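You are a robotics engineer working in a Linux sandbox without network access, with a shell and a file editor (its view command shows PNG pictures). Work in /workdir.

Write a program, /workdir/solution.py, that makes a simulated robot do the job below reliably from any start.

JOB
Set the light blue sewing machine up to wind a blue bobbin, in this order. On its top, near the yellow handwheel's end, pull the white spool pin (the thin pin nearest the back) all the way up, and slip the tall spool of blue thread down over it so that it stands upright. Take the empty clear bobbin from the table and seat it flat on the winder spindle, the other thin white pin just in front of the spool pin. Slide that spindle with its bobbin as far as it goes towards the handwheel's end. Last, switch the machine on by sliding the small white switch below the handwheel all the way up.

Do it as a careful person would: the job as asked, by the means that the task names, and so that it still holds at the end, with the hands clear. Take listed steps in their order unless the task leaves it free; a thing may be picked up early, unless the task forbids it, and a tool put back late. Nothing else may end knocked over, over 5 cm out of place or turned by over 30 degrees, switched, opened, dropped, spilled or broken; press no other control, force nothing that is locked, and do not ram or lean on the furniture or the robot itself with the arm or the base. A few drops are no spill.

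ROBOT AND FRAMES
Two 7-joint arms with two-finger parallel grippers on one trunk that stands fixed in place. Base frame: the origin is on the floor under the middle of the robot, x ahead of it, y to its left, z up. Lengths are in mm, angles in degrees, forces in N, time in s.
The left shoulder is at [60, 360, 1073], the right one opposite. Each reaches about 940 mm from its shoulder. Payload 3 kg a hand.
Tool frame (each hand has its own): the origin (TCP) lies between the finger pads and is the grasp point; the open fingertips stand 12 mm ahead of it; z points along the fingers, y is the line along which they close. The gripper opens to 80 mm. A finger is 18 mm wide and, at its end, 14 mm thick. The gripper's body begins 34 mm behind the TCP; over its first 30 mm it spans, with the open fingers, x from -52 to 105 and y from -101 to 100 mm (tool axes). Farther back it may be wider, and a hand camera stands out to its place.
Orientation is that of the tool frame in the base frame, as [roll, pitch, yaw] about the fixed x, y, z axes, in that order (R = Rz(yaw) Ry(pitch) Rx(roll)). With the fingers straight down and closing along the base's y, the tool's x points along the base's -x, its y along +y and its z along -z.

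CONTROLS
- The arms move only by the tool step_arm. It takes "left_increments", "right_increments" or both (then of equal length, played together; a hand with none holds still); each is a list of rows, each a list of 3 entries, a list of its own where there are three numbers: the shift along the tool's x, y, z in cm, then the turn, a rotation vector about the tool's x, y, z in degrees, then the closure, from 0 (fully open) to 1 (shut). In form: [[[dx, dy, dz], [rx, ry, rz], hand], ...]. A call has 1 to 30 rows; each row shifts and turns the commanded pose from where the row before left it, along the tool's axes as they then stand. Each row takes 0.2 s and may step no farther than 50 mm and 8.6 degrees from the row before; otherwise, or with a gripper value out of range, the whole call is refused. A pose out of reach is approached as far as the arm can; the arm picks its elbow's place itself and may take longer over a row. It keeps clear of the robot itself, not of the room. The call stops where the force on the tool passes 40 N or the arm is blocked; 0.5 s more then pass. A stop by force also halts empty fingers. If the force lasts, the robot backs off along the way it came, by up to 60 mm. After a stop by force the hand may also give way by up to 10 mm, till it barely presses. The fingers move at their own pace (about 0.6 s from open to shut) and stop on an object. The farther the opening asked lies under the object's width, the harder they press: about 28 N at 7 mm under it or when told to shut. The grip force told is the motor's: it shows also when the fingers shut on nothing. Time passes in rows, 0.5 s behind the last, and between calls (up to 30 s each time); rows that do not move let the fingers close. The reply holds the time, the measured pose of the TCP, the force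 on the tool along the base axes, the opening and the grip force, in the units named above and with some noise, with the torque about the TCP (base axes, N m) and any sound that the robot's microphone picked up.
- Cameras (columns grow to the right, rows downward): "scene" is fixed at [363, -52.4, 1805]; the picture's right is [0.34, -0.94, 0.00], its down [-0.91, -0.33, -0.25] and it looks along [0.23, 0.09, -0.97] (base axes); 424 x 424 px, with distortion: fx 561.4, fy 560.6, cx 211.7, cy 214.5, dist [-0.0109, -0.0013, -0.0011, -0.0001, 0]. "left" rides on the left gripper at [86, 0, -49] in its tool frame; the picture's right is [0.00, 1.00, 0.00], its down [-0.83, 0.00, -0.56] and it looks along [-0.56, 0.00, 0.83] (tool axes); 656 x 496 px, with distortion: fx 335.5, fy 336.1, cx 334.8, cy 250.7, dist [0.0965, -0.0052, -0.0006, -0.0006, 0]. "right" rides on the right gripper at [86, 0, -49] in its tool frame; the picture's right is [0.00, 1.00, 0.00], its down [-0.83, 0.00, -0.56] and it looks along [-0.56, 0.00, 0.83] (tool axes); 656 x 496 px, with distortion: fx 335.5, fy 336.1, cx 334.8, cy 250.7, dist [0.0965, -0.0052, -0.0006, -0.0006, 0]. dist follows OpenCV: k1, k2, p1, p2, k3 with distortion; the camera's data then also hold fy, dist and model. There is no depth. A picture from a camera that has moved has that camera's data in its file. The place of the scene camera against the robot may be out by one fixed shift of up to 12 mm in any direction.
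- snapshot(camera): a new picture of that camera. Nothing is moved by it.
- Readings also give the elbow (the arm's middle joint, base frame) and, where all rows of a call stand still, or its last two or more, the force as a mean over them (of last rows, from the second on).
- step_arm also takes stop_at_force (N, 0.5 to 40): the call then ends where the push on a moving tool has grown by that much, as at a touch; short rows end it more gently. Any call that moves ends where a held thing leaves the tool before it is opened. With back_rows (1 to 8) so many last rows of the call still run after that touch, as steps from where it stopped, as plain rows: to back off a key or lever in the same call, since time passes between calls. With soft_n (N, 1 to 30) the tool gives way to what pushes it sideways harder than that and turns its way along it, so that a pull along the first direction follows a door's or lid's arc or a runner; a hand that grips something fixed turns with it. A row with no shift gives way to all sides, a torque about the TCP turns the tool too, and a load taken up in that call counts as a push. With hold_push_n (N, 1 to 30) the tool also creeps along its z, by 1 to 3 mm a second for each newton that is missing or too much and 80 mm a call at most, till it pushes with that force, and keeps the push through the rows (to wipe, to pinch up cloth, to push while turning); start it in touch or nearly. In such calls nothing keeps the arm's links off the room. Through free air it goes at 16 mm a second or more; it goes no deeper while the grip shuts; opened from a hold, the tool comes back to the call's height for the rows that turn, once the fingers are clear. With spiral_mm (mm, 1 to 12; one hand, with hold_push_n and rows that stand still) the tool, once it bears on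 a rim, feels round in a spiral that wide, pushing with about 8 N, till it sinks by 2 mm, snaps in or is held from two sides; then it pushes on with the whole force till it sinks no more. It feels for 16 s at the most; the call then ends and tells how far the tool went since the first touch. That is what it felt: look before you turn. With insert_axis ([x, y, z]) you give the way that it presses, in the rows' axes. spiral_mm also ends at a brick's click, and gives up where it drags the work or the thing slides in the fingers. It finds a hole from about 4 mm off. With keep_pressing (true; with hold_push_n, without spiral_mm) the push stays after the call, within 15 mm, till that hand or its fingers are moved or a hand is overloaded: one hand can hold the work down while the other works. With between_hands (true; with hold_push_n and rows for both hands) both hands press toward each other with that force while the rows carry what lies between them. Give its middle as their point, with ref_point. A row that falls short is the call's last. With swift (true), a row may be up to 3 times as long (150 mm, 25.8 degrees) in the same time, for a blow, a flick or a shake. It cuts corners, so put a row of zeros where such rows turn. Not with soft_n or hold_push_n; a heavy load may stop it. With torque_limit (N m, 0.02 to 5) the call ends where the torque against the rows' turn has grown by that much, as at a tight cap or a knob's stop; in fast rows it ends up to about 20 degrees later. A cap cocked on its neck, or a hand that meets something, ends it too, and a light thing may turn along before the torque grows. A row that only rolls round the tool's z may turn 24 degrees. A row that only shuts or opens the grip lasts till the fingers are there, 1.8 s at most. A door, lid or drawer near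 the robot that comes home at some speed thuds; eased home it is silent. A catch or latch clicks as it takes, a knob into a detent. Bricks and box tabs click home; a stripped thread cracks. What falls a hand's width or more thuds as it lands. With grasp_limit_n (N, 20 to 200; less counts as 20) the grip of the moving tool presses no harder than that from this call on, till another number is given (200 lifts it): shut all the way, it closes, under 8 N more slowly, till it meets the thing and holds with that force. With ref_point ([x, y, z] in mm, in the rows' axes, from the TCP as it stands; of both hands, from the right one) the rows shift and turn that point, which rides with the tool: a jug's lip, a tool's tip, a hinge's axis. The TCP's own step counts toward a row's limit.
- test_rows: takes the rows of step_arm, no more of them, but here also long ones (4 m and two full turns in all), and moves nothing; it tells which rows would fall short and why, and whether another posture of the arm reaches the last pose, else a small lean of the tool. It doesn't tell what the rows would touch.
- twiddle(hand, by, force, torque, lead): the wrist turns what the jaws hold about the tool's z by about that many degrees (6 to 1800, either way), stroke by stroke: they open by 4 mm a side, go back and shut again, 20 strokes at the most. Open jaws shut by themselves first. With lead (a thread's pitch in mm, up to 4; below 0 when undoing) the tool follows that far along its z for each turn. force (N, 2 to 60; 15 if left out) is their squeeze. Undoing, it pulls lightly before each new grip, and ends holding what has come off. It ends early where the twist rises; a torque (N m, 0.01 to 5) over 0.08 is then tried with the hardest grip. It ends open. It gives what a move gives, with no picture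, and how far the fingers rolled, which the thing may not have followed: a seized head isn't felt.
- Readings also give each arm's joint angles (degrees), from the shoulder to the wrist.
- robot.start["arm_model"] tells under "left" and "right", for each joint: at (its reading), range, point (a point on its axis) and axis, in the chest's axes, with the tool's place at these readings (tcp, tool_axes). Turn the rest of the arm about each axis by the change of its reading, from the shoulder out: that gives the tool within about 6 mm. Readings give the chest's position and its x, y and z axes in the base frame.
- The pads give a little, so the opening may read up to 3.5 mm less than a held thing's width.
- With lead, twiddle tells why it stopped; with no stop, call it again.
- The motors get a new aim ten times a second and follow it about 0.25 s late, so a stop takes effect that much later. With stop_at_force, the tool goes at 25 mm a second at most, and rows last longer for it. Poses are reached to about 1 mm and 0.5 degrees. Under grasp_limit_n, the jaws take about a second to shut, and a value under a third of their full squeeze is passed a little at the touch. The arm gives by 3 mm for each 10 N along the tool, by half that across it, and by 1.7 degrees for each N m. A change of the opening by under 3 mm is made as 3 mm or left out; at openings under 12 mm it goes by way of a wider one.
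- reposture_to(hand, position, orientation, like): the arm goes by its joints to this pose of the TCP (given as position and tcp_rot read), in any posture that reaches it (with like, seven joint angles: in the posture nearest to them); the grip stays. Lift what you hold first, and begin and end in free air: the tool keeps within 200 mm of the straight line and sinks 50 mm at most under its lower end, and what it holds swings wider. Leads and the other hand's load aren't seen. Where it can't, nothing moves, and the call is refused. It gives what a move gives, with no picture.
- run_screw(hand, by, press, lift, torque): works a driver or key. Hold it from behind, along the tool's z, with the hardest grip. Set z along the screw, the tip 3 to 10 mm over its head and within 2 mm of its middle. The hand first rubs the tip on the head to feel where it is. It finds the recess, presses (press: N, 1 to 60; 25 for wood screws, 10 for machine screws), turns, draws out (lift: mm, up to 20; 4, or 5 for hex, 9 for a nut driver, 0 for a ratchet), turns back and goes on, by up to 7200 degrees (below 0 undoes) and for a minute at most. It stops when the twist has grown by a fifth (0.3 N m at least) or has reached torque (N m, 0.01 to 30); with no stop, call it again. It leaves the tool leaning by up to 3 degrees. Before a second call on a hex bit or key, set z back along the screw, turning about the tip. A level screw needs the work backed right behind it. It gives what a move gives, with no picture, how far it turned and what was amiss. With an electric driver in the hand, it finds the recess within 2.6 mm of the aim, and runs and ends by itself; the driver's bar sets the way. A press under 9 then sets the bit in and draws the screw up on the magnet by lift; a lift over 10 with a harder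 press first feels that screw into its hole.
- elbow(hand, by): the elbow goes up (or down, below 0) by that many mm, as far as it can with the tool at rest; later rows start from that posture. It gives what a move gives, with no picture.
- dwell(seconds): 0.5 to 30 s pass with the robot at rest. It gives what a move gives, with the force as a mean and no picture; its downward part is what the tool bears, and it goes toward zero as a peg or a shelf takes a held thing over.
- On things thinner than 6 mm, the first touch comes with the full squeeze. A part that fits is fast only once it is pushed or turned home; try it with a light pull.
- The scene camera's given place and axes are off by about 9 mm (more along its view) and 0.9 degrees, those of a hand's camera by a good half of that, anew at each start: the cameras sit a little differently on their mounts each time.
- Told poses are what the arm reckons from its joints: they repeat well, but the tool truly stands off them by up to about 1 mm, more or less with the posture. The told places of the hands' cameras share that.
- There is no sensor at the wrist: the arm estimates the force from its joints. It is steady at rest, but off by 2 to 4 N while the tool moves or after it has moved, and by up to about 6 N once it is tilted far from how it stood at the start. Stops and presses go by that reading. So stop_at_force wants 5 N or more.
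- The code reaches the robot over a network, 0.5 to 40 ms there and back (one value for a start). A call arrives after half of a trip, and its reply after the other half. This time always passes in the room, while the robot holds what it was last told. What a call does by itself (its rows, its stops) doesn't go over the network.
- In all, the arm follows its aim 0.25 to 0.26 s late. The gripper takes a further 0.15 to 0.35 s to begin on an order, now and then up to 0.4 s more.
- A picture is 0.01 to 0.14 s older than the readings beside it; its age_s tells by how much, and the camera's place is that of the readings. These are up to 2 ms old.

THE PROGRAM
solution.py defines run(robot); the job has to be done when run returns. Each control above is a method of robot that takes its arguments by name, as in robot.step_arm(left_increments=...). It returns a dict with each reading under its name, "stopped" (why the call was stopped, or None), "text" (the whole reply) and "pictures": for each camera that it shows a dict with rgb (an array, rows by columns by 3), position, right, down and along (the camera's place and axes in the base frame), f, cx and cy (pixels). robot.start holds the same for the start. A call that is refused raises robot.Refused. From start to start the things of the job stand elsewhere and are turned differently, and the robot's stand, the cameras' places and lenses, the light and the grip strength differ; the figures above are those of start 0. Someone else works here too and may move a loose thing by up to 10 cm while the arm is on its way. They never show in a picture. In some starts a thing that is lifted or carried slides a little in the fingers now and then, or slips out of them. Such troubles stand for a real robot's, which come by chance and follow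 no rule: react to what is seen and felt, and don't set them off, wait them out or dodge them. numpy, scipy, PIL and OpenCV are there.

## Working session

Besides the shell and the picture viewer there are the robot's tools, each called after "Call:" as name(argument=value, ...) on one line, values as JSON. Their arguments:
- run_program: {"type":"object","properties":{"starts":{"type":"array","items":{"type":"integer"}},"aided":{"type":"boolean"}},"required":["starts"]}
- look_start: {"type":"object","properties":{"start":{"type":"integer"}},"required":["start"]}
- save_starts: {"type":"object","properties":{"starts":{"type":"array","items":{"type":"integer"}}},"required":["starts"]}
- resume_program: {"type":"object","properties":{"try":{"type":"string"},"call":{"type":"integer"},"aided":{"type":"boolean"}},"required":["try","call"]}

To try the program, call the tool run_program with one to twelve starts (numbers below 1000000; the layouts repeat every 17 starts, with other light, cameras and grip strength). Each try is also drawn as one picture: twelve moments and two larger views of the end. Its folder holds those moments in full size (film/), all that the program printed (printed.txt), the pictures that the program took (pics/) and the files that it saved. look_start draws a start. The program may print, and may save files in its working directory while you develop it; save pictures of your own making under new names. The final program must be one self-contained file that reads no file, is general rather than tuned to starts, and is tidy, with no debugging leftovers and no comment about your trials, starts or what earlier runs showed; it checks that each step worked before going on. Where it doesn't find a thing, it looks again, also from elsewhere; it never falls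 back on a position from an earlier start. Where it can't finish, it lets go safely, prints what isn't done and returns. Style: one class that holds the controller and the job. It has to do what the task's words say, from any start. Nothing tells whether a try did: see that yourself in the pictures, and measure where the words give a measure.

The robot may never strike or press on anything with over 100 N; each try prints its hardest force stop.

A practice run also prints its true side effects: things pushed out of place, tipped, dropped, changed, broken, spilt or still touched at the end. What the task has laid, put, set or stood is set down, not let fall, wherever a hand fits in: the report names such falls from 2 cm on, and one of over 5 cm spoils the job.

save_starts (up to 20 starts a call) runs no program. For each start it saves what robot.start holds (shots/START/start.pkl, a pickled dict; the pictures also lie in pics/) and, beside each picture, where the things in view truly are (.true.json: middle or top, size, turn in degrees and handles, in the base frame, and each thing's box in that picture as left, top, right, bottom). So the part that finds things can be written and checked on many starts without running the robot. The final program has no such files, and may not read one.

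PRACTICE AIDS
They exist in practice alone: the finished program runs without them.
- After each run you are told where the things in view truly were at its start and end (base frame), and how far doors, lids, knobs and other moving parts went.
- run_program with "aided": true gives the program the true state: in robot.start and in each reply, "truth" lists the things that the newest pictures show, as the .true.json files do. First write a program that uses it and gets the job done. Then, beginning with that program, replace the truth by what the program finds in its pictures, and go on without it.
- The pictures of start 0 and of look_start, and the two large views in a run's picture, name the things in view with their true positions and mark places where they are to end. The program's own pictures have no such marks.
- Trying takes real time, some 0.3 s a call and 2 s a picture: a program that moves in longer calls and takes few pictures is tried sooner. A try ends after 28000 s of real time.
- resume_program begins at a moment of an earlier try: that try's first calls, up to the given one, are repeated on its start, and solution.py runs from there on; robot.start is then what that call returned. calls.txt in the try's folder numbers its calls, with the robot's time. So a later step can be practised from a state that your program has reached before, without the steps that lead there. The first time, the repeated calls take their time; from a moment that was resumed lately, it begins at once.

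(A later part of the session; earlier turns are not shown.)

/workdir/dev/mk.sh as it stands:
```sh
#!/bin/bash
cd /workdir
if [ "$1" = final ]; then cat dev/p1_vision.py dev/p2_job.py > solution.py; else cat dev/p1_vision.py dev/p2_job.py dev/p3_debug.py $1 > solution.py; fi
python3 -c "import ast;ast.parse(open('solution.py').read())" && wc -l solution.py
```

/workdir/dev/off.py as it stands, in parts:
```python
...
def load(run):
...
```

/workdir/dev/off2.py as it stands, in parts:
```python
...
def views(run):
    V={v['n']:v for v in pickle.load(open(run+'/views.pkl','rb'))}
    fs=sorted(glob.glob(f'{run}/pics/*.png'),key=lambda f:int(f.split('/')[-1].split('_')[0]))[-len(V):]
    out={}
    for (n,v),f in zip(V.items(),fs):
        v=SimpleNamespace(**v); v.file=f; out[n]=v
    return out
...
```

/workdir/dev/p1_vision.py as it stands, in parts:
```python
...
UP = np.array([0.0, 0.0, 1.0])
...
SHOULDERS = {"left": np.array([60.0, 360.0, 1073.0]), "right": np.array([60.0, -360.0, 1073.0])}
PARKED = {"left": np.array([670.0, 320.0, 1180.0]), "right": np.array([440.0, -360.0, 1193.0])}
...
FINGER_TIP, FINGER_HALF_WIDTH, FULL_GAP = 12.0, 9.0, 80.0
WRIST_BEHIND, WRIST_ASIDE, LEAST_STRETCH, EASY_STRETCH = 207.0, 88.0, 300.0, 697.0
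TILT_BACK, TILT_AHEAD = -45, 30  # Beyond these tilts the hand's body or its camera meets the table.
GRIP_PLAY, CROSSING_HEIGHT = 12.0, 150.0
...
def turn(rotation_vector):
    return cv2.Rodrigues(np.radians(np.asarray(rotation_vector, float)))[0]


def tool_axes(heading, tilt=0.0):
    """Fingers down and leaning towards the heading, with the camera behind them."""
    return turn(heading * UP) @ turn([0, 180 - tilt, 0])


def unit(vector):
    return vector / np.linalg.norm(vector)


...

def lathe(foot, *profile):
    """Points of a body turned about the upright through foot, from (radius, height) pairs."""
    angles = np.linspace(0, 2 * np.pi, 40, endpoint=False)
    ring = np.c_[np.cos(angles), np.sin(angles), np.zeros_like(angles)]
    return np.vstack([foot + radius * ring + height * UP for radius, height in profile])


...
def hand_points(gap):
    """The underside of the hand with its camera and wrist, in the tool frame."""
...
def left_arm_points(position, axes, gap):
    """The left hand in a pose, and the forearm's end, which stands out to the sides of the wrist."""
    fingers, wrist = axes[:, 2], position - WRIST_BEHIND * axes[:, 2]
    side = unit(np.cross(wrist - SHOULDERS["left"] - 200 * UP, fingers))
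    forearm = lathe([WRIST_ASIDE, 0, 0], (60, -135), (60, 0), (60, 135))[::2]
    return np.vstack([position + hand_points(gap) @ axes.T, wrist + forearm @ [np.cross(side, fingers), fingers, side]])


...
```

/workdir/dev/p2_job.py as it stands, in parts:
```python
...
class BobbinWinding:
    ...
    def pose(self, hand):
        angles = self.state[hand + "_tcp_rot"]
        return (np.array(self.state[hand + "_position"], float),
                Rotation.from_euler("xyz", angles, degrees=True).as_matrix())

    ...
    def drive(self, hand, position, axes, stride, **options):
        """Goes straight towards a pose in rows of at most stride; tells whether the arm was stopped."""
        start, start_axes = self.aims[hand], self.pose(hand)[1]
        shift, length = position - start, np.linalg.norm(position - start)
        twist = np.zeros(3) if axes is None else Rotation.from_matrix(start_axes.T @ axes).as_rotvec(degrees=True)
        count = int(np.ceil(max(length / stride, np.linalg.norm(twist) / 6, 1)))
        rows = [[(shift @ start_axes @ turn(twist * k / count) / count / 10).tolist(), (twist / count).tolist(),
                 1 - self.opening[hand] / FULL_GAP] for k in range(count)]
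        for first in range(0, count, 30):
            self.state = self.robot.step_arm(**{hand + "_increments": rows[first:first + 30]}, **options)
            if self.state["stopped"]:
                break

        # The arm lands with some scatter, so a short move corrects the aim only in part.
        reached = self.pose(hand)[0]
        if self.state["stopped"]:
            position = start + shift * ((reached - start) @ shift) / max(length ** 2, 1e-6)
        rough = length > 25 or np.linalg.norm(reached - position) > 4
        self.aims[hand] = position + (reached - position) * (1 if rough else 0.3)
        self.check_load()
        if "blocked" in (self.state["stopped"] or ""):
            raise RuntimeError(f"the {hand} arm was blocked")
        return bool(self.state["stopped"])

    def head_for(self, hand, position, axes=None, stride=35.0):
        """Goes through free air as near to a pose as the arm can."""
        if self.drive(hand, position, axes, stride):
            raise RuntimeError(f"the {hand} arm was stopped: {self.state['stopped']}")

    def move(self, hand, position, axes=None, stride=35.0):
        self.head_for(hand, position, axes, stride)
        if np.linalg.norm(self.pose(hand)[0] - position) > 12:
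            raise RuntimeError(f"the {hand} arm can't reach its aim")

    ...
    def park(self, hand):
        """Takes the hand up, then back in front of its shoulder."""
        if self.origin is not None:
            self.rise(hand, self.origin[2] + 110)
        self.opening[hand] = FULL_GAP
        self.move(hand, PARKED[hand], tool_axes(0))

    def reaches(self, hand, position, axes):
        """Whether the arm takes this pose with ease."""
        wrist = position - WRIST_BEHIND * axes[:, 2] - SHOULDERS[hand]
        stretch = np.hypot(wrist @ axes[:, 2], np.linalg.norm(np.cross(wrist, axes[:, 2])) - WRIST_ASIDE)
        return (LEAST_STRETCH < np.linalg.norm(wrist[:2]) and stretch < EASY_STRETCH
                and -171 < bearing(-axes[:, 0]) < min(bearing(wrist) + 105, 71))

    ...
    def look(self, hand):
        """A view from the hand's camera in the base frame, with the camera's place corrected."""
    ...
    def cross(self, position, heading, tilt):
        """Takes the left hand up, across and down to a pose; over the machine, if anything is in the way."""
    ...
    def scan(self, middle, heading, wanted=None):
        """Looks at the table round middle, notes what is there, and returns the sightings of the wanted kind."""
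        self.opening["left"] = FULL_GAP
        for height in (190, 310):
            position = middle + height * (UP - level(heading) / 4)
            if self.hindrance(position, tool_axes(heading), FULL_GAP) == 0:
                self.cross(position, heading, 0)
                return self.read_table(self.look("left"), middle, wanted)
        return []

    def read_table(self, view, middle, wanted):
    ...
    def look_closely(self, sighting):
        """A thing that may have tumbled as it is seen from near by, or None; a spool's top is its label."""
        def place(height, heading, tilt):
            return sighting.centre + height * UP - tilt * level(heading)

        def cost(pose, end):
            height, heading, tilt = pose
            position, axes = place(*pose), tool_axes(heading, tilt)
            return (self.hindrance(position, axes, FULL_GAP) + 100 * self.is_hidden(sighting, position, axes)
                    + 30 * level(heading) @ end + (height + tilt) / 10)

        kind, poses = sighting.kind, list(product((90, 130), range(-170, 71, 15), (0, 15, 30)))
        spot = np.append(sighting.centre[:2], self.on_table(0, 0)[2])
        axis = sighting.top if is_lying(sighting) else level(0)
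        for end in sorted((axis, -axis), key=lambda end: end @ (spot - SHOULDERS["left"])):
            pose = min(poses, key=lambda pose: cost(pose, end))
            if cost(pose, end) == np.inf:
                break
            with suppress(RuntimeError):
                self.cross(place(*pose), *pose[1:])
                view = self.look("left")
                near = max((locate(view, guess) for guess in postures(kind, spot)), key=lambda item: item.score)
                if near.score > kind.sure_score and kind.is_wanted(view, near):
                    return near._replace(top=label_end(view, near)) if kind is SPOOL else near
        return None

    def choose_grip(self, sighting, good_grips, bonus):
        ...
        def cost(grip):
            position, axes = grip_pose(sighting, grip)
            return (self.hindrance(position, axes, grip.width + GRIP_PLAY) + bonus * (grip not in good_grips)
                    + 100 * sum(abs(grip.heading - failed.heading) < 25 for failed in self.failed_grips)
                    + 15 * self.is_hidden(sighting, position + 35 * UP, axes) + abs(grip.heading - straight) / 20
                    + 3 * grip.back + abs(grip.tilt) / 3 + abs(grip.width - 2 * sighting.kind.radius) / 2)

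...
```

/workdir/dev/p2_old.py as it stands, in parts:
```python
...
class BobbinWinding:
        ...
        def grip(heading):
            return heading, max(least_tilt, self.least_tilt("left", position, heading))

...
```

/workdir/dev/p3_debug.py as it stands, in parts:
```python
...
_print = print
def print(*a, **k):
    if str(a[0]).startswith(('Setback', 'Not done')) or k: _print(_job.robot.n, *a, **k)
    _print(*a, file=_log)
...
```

Call:
resume_program(try="022_start11", call=123)

```text
start 11: the program ran to its end; ended at 239 s after 3 calls; force stops 0; side effects: spool blue tipped; spool blue was dropped, not set down; power switch was not taken as far as it goes; picture: runs/024_start11/film.png
truly, at the start (base frame, mm): spool pin middle [700.0, -117.0, 978.0], slid to -0.0 (shut 0.0, open 32.0); thread spool middle [675.0, 148.0, 772.0], turned 102.0 degrees; spool pin seat top [700.0, -117.0, 986.0], turned 180.0 degrees; empty bobbin middle [811.0, 205.0, 756.0], turned -19.0 degrees; winder spindle seat top [680.0, -94.0, 990.0], turned 180.0 degrees; power switch middle [637.0, -59.0, 853.0], slid to -0.0 (shut 0.0, open 10.0); winder spindle middle [680.0, -94.0, 995.0], turned to -0.0 degrees (shut 0.0, open 360.0); handwheel middle [630.0, -87.0, 940.0], turned to -0.0 degrees (shut 0.0, open 360.0); stitch dial middle [776.0, -31.0, 947.0], turned to 40.0 degrees (shut 0.0, open 280.0); sewing machine middle [777.0, -87.0, 875.0], turned 180.0 degrees; reverse lever middle [694.0, -37.0, 851.0], slid to -0.0 (shut 0.0, open 12.0); tension dial middle [833.0, -46.0, 954.0], turned to 80.0 degrees (shut 0.0, open 160.0)
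truly, at the end (base frame, mm): spool pin middle [700.0, -117.0, 1010.0], slid to 32.0 (shut 0.0, open 32.0); thread spool middle [788.0, 28.0, 762.0], turned 23.0 degrees; spool pin seat top [700.0, -117.0, 986.0], turned 180.0 degrees; empty bobbin middle [811.0, 205.0, 756.0], turned -19.0 degrees; winder spindle seat top [680.0, -94.0, 990.0], turned 180.0 degrees; power switch middle [637.0, -59.0, 853.0], slid to -0.0 (shut 0.0, open 10.0); stitch dial middle [776.0, -31.0, 947.0], turned to 40.0 degrees (shut 0.0, open 280.0); thread spool middle [750.0, 125.0, 772.0], turned 180.0 degrees; wound bobbin middle [820.0, 140.0, 756.0], turned 180.0 degrees; dotted cotton patch middle [748.0, 336.0, 751.0], its own corners [[811.0, 424.0, 751.0], [683.0, 418.0, 751.0], [688.0, 251.0, 751.0], [815.0, 257.0, 752.0]], 100% lying open; thread spool middle [625.0, 190.0, 772.0], turned 180.0 degrees; wound bobbin middle [815.0, 80.0, 756.0], turned 180.0 degrees; winder spindle middle [680.0, -94.0, 995.0], turned to 0.0 degrees (shut 0.0, open 360.0); reverse lever middle [694.0, -37.0, 851.0], slid to -0.0 (shut 0.0, open 12.0); sewing machine middle [777.0, -87.0, 875.0], turned 180.0 degrees; handwheel middle [630.0, -87.0, 940.0], turned to 0.0 degrees (shut 0.0, open 360.0)
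truly, parts that move: spool pin slides from 0 (shut) to 32 (open) mm: -0 at the start, -0 to 32 on the way, 32 at the end; power switch slides from 0 (shut) to 10 (open) mm: -0 at the start, -0 to -0 on the way, -0 at the end; winder spindle turns from 0 (shut) to 360 (open) degrees: -0 at the start, -0 to -0 on the way, 0 at the end; handwheel turns from 0 (shut) to 360 (open) degrees: -0 at the start, -0 to -0 on the way, 0 at the end; stitch dial turns from 0 (shut) to 280 (open) degrees: 40 at the start, 40 to 40 on the way, 40 at the end; reverse lever slides from 0 (shut) to 12 (open) mm: -0 at the start, -0 to -0 on the way, -0 at the end; tension dial turns from 0 (shut) to 160 (open) degrees: 80 at the start, 80 to 80 on the way, 80 at the end
: [2.1, -32.7, -1.6, 132.5, -1.0, 79.9, 0.6] | right_elbow: [-40.8, -366.1, 1383.0] | left joints allow a turn about the tool's z of: [210.0, -110.0] | chest position: [0.1, -0.1, 1073.2] | chest axes: [[1.0, 0.0, 0.0], [0.0, 1.0, 0.0], [0.
step_arm 14 [[2.104157503725985, -2.3812108130280896, 1.1189117176073735], [0.0071553147143809444, -0.014279473726814948, -0.007155314714380945], 0.0] 
    clock: 237.9 | left_position: [807.5, 252.5, 1096.4] | left_tcp_rot: [-179.9, -0.6, 179.9] | left_contact_force: [-0.9, 0.9, 0.7] | left_wrist_torque: [-0.12, -0.14, -0.14] | left_finger_gap: 79.9 | left_grasp_force: 0.0 | left_joint angles: [8.1, 67.4, 0.0, 6.5, 0.2, 106.7, 8.1] | left_elbow: [380.0, 313.8, 1119.0] | left hand out of reach, approached as far as the arm can: row 1 (row 1: joint 4 at its end (1 is at the shoulder); short by 32.0 mm and 0.0 degrees) | right_position: [440.4, -360.2, 1193.1] | right_tcp_rot: [-179.9, 0.4, -179.7] | right_contact_force: [-0.9, 0.0, 0.8] | right_wrist_torque: [-0.12, -0.01, 0.02] | right_finger_gap: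 79.9 | right_grasp_force: 0.1 | right_joint angles: [2.1, -32.7, -1.6, 132.5, -1.0, 79.9, 0.6] | right_elbow: [-40.8, -366.1, 1383.0] | left joints allow a turn about the tool's z of: [210.0, -110.0] | chest position: [-0.0, -0.2, 1073.2] | chest axes: [[1.0, 0.0, 0.0001], [0.0, 1.0, 0.
the left arm can't reach its aim
step_arm 5 [[2.7697099146411097, 1.3423285168684544, -1.6454315973447415], [-0.019895092397285673, -0.12001739204979786, -0.019895092397285666], 0.0] 
    clock: 238.6 | left_position: [806.4, 253.8, 1097.7] | left_tcp_rot: [-179.9, -0.6, 179.9] | left_contact_force: [-1.1, 0.3, -1.3] | left_wrist_torque: [-0.03, -0.31, -0.19] | left_finger_gap: 79.9 | left_grasp_force: 0.1 | left_joint angles: [8.0, 67.7, 0.0, 5.7, 0.2, 107.2, 8.0] | left_elbow: [380.1, 315.1, 1117.0] | left hand out of reach, approached as far as the arm can: row 1 (row 1: joint 4 at its end (1 is at the shoulder); short by 33.0 mm and 0.0 degrees) | right_position: [440.5, -360.1, 1193.0] | right_tcp_rot: [-179.9, 0.4, -179.7] | right_contact_force: [-0.8, 0.1, 0.7] | right_wrist_torque: [-0.14, 0.0, 0.04] | right_finger_gap: 79.9 | right_grasp_force: 0.2 | right_joint angles: [2.1, -32.7, -1.6, 132.5, -1.0, 79.9, 0.6] | right_elbow: [-40.8, -366.1, 1383.0] | left joints allow a turn about the tool's z of: [210.0, -110.0] | chest position: [0.1, -0.1, 1073.2] | chest axes: [[1.0, 0.0, 0.0], [0.0, 1.0, 0.0], [
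the left arm can't reach its aim
```

```bash
cd /workdir; cat > dev/t24.py <<'E'
import pickle, glob, numpy as np
from scipy.spatial.transform import Rotation
S={'left':np.array([60,360,1073.]),'right':np.array([60,-360,1073.])}
rows=[]
for f in sorted(glob.glob('runs/0[12]*/views.pkl')):
    try: V=pickle.load(open(f,'rb'))
    except Exception as e: continue
    for v in V:
        s=v['state']
        for h in S:
            p=np.array(s[h+'_position']); R=Rotation.from_euler('xyz',s[h+'_tcp_rot'],degrees=True).as_matrix()
            w=p-207*R[:,2]-S[h]
            st=np.hypot(w@R[:,2], np.linalg.norm(np.cross(w,R[:,2]))-88)
            q=s[h+'_joint angles']
            true=np.sqrt(326.6**2+392.8**2+2*326.6*392.8*np.cos(np.radians(q[3]-26.76)))
            rows.append((st,true,q[3],q[4],h=='left'))
r=np.array(rows)
for lo in range(600,730,10):
    m=(r[:,0]>=lo)&(r[:,0]<lo+10)
    if m.any(): print(lo,m.sum(),'left',r[m,4].mean().round(2),'true-model',np.percentile(r[m,1]-r[m,0],[0,50,100]).round(1),'q4 min',r[m,2].min())
E
python3 dev/t24.py; python3 - <<'E'
import pickle
s=pickle.load(open('/workdir/shots/0/start.pkl','rb'))
for j in s['arm_model']['left']['joints'] if 'joints' in s['arm_model']['left'] else [s['arm_model']['left']]: print(str(j)[:600])
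E
```

```text
600 107 left 0.88 true-model [-0.3  1.1 17.7] q4 min 86.9
610 229 left 0.91 true-model [-0.4  0.3 16.2] q4 min 83.4
620 88 left 0.85 true-model [-0.2  2.2 14. ] q4 min 80.5
630 104 left 0.99 true-model [-0.2  3.1 14.9] q4 min 77.1
640 106 left 0.91 true-model [-0.2  2.4 12.1] q4 min 74.1
650 65 left 1.0 true-model [-0.1  1.4 10.8] q4 min 70.0
660 83 left 1.0 true-model [-0.3  1.9 10.6] q4 min 66.3
670 48 left 1.0 true-model [-0.   1.5  9.3] q4 min 62.3
680 81 left 1.0 true-model [-0.1  1.   7.4] q4 min 55.5
690 394 left 1.0 true-model [-0.4  1.   7.9] q4 min 50.0
700 38 left 1.0 true-model [-0.1  0.7  4.2] q4 min 45.4
710 5 left 1.0 true-model [0.5 0.9 1.2] q4 min 23.6
{'at': [5.74, -5.83, 5.44, 106.77, 0.63, 78.99, 10.99], 'range': [[-164.0, 164.0], [-99.0, 99.0], [-164.0, 164.0], [6.0, 174.0], [-164.0, 164.0], [-33.0, 179.0], [-209.0, 119.0]], 'point': [[60.0, 360.0, 0.0], [60.0, 360.0, 0.0], [28.1, 363.2, 314.4], [108.6, 347.3, 322.7], [493.8, 271.2, 330.7], [493.8, 271.2, 330.7], [580.2, 254.2, 223.7]], 'axis': [[0.0, 0.0, -1.0], [0.1001, 0.995, 0.0], [0.1011, -0.0102, -0.9948], [0.1934, 0.9811, 0.0096], [-0.9635, 0.1881, 0.1902], [0.1914, 0.9815, -0.0012], [-0.0004, 0.0013, 1.0]], 'slides': [False, False, False, False, False, False, False], 'tcp': [580.
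```

```bash
cd /workdir; cp dev/p1_vision.py dev/p1_022.py; cp dev/p2_job.py dev/p2_022.py; python3 - <<'E'
import re
p1=open('dev/p1_vision.py').read(); p2=open('dev/p2_job.py').read()
def rep(s,a,b):
    assert s.count(a)==1,(a,s.count(a)); return s.replace(a,b)
p1=rep(p1,"WRIST_BEHIND, WRIST_ASIDE, LEAST_STRETCH, EASY_STRETCH = 207.0, 88.0, 300.0, 697.0\n",
"WRIST_BEHIND, WRIST_ASIDE = 207.0, 88.0\nLEAST_STRETCH, EASY_STRETCH, MOST_STRETCH = 300.0, 697.0, 706.0\n")
p1=rep(p1,'''def lathe(foot, *profile):''','''def wrist_from_shoulder(hand, position, axes):
    return position - WRIST_BEHIND * axes[:, 2] - SHOULDERS[hand]


def stretch(hand, position, axes):
    """How far the forearm's end is from the shoulder, with the hand in this pose."""
    wrist = wrist_from_shoulder(hand, position, axes)
    return np.hypot(wrist @ axes[:, 2], np.linalg.norm(np.cross(wrist, axes[:, 2])) - WRIST_ASIDE)


def within_reach(hand, position, axes):
    """The position, drawn in on its level so far that the elbow stays bent; a straight one locks."""
    inward = unit((SHOULDERS[hand] - position) * [1, 1, 0])
    drawn = (position + distance * inward for distance in range(400))
    return next((spot for spot in drawn if stretch(hand, spot, axes) < MOST_STRETCH), position)


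def lathe(foot, *profile):''')
p1=rep(p1,'''    fingers, wrist = axes[:, 2], position - WRIST_BEHIND * axes[:, 2]
    side = unit(np.cross(wrist - SHOULDERS["left"] - 200 * UP, fingers))
    forearm = lathe([WRIST_ASIDE, 0, 0], (60, -135), (60, 0), (60, 135))[::2]
    return np.vstack([position + hand_points(gap) @ axes.T, wrist + forearm @ [np.cross(side, fingers), fingers, side]])
''','''    fingers, wrist = axes[:, 2], wrist_from_shoulder("left", position, axes)
    side = unit(np.cross(wrist - 200 * UP, fingers))
    forearm = lathe([WRIST_ASIDE, 0, 0], (60, -135), (60, 0), (60, 135))[::2] @ [np.cross(side, fingers), fingers, side]
    return np.vstack([position + hand_points(gap) @ axes.T, SHOULDERS["left"] + wrist + forearm])
''')
p2=rep(p2,'''        rows = [[(shift @ start_axes @ turn(twist * k / count) / count / 10).tolist(), (twist / count).tolist(),
                 1 - self.opening[hand] / FULL_GAP] for k in range(count)]
''','''        frames = [start_axes @ turn(twist * k / count) for k in range(count + 1)]
        path = [start] + [within_reach(hand, start + shift * k / count, frames[k]) for k in range(1, count + 1)]
        rows = [[(step @ frame / 10).tolist(), (twist / count).tolist(), 1 - self.opening[hand] / FULL_GAP]
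                for step, frame in zip(np.diff(path, axis=0), frames)]
''')
p2=rep(p2,'''        reached = self.pose(hand)[0]
        if self.state["stopped"]:
            position = start + shift * ((reached - start) @ shift) / max(length ** 2, 1e-6)
        rough = length > 25 or np.linalg.norm(reached - position) > 4
        self.aims[hand] = position + (reached - position) * (1 if rough else 0.3)
''','''        reached, aim = self.pose(hand)[0], path[-1]
        if self.state["stopped"]:
            aim = start + shift * ((reached - start) @ shift) / max(length ** 2, 1e-6)
        rough = length > 25 or np.linalg.norm(reached - aim) > 4
        self.aims[hand] = aim + (reached - aim) * (1 if rough else 0.3)
''')
p2=rep(p2,'''        self.opening[hand] = FULL_GAP
        self.move(hand, PARKED[hand], tool_axes(0))
''','''        self.opening[hand] = FULL_GAP
        self.head_for(hand, PARKED[hand], tool_axes(0))
        if np.linalg.norm(self.pose(hand)[0] - PARKED[hand]) > 12:
            self.state = self.robot.reposture_to(hand=hand, position=PARKED[hand].tolist(), orientation=[180, 0, 180],
                                                 like=self.robot.start[hand + "_joint angles"])
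            self.aims[hand] = self.pose(hand)[0]
''')
p2=rep(p2,'''        wrist = position - WRIST_BEHIND * axes[:, 2] - SHOULDERS[hand]
        stretch = np.hypot(wrist @ axes[:, 2], np.linalg.norm(np.cross(wrist, axes[:, 2])) - WRIST_ASIDE)
        return (LEAST_STRETCH < np.linalg.norm(wrist[:2]) and stretch < EASY_STRETCH
''','''        wrist = wrist_from_shoulder(hand, position, axes)
        return (LEAST_STRETCH < np.linalg.norm(wrist[:2]) and stretch(hand, position, axes) < EASY_STRETCH
''')
p2=rep(p2,'''                self.cross(position, heading, 0)
                return self.read_table(self.look("left"), middle, wanted)
        return []
''','''                with suppress(RuntimeError):
                    self.cross(position, heading, 0)
                    return self.read_table(self.look("left"), middle, wanted)
        return []
''')
p2=rep(p2,"abs(grip.width - 2 * sighting.kind.radius) / 2)","abs(grip.width - 2 * sighting.kind.radius))")
open('dev/p1_vision.py','w').write(p1); open('dev/p2_job.py','w').write(p2)
E
cat > dev/x5.py <<'E'

def _main(job):
    R = job.robot.r
    class P:
        Refused = R.Refused
        start = dict(R.start, **{'left_joint angles': [5.7, -5.8, 5.4, 106.8, 0.6, 79.0, 11.0]})
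        n = 0
        def __getattr__(s, name):
            def call(**k):
                rep = getattr(R, name)(**k)
                _print(name, rep['clock'], rep['left_position'], rep['left_tcp_rot'], rep['left_joint angles'], rep['stopped'])
                return rep
            return call
    job.robot = P()
    job.origin = np.array([697.7, -117., 985.6])
    job.park('left')
    job.cross(np.array([830.24, 284.18, 939.6]), 0, 0)
    job.cross(np.array([512.69, -77.98, 939.6]), 0, 0)
    job.park('left')
E
dev/mk.sh dev/x5.py; awk 'length>120' dev/p1_vision.py dev/p2_job.py
```

```text
1428 solution.py
```

Call:
resume_program(try="022_start11", call=123)

```text
start 11: the program ran to its end; ended at 255 s after 9 calls; force stops 0; side effects: spool blue tipped; spool blue was dropped, not set down; power switch was not taken as far as it goes; picture: runs/025_start11/film.png
truly, at the start (base frame, mm): spool pin middle [700.0, -117.0, 978.0], slid to -0.0 (shut 0.0, open 32.0); thread spool middle [675.0, 148.0, 772.0], turned 102.0 degrees; spool pin seat top [700.0, -117.0, 986.0], turned 180.0 degrees; empty bobbin middle [811.0, 205.0, 756.0], turned -19.0 degrees; winder spindle seat top [680.0, -94.0, 990.0], turned 180.0 degrees; power switch middle [637.0, -59.0, 853.0], slid to -0.0 (shut 0.0, open 10.0); winder spindle middle [680.0, -94.0, 995.0], turned to -0.0 degrees (shut 0.0, open 360.0); handwheel middle [630.0, -87.0, 940.0], turned to -0.0 degrees (shut 0.0, open 360.0); stitch dial middle [776.0, -31.0, 947.0], turned to 40.0 degrees (shut 0.0, open 280.0); sewing machine middle [777.0, -87.0, 875.0], turned 180.0 degrees; reverse lever middle [694.0, -37.0, 851.0], slid to -0.0 (shut 0.0, open 12.0); tension dial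 middle [833.0, -46.0, 954.0], turned to 80.0 degrees (shut 0.0, open 160.0)
truly, at the end (base frame, mm): spool pin middle [700.0, -117.0, 1010.0], slid to 32.0 (shut 0.0, open 32.0); thread spool middle [788.0, 28.0, 762.0], turned 23.0 degrees; spool pin seat top [700.0, -117.0, 986.0], turned 180.0 degrees; empty bobbin middle [811.0, 205.0, 756.0], turned -19.0 degrees; winder spindle seat top [680.0, -94.0, 990.0], turned 180.0 degrees; power switch middle [637.0, -59.0, 853.0], slid to -0.0 (shut 0.0, open 10.0); winder spindle middle [680.0, -94.0, 995.0], turned to 0.0 degrees (shut 0.0, open 360.0); handwheel middle [630.0, -87.0, 940.0], turned to 0.0 degrees (shut 0.0, open 360.0); thread spool middle [625.0, 190.0, 772.0], turned 180.0 degrees; stitch dial middle [776.0, -31.0, 947.0], turned to 40.0 degrees (shut 0.0, open 280.0); dotted cotton patch middle [748.0, 336.0, 751.0], its own corners [[811.0, 424.0, 751.0], [683.0, 418.0, 751.0], [688.0, 251.0, 751.0], [815.0, 257.0, 752.0]], 100% lying open; denim patch middle [577.0, 346.0, 751.0], its own corners [[649.0, 418.0, 751.0], [532.0, 432.0, 753.0], [508.0, 277.0, 751.0], [625.0, 262.0, 751.0]], 100% lying open
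truly, parts that move: spool pin slides from 0 (shut) to 32 (open) mm: -0 at the start, -0 to 32 on the way, 32 at the end; power switch slides from 0 (shut) to 10 (open) mm: -0 at the start, -0 to -0 on the way, -0 at the end; winder spindle turns from 0 (shut) to 360 (open) degrees: -0 at the start, -0 to -0 on the way, 0 at the end; handwheel turns from 0 (shut) to 360 (open) degrees: -0 at the start, -0 to -0 on the way, 0 at the end; stitch dial turns from 0 (shut) to 280 (open) degrees: 40 at the start, 40 to 40 on the way, 40 at the end; reverse lever slides from 0 (shut) to 12 (open) mm: -0 at the start, -0 to -0 on the way, -0 at the end; tension dial turns from 0 (shut) to 160 (open) degrees: 80 at the start, 80 to 80 on the way, 80 at the end; pedal tread turns from 0 (shut) to 7 (open) degrees: -0 at the start, -0 to -0 on the way, -0 at the end
step_arm 237.2 [809.0, 258.8, 1097.5] [179.9, -0.2, 179.9] [7.7, 67.7, -0.2, 5.8, 0.1, 106.7, 7.5] None
reposture_to 240.2 [669.7, 320.1, 1179.8] [179.8, -0.1, 179.9] [5.6, 9.0, -1.9, 90.9, 0.1, 80.1, 3.5] None
step_arm 242.0 [811.7, 286.0, 1096.7] [-179.9, 0.1, 179.8] [6.1, 44.1, -1.1, 49.1, 0.9, 86.7, 5.1] None
step_arm 243.5 [830.5, 283.3, 939.7] [-179.8, 0.0, -179.6] [6.2, 51.3, -1.0, 59.6, 1.0, 69.1, 5.6] None
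step_arm 245.4 [812.1, 286.0, 1094.6] [-179.9, 0.0, -179.6] [6.1, 44.0, -1.0, 49.5, 0.8, 86.4, 5.7] None
step_arm 248.7 [511.3, -78.3, 1096.3] [-180.0, 0.2, -179.9] [33.3, 13.4, 12.1, 97.5, -3.2, 69.2, 46.3] None
step_arm 250.3 [512.9, -77.0, 939.5] [-179.9, 0.1, 180.0] [33.6, 22.7, 11.2, 108.4, -5.7, 49.4, 47.7] None
step_arm 252.2 [512.8, -77.1, 1095.6] [-179.9, 0.1, 180.0] [32.8, 13.5, 12.4, 97.6, -3.1, 69.1, 46.0] None
step_arm 255.3 [671.8, 318.5, 1180.4] [180.0, -0.5, 179.8] [8.1, 9.8, -4.8, 89.8, 0.9, 80.9, 3.1] None
```

```bash
cd /workdir; dev/mk.sh
```

```text
1409 solution.py
```

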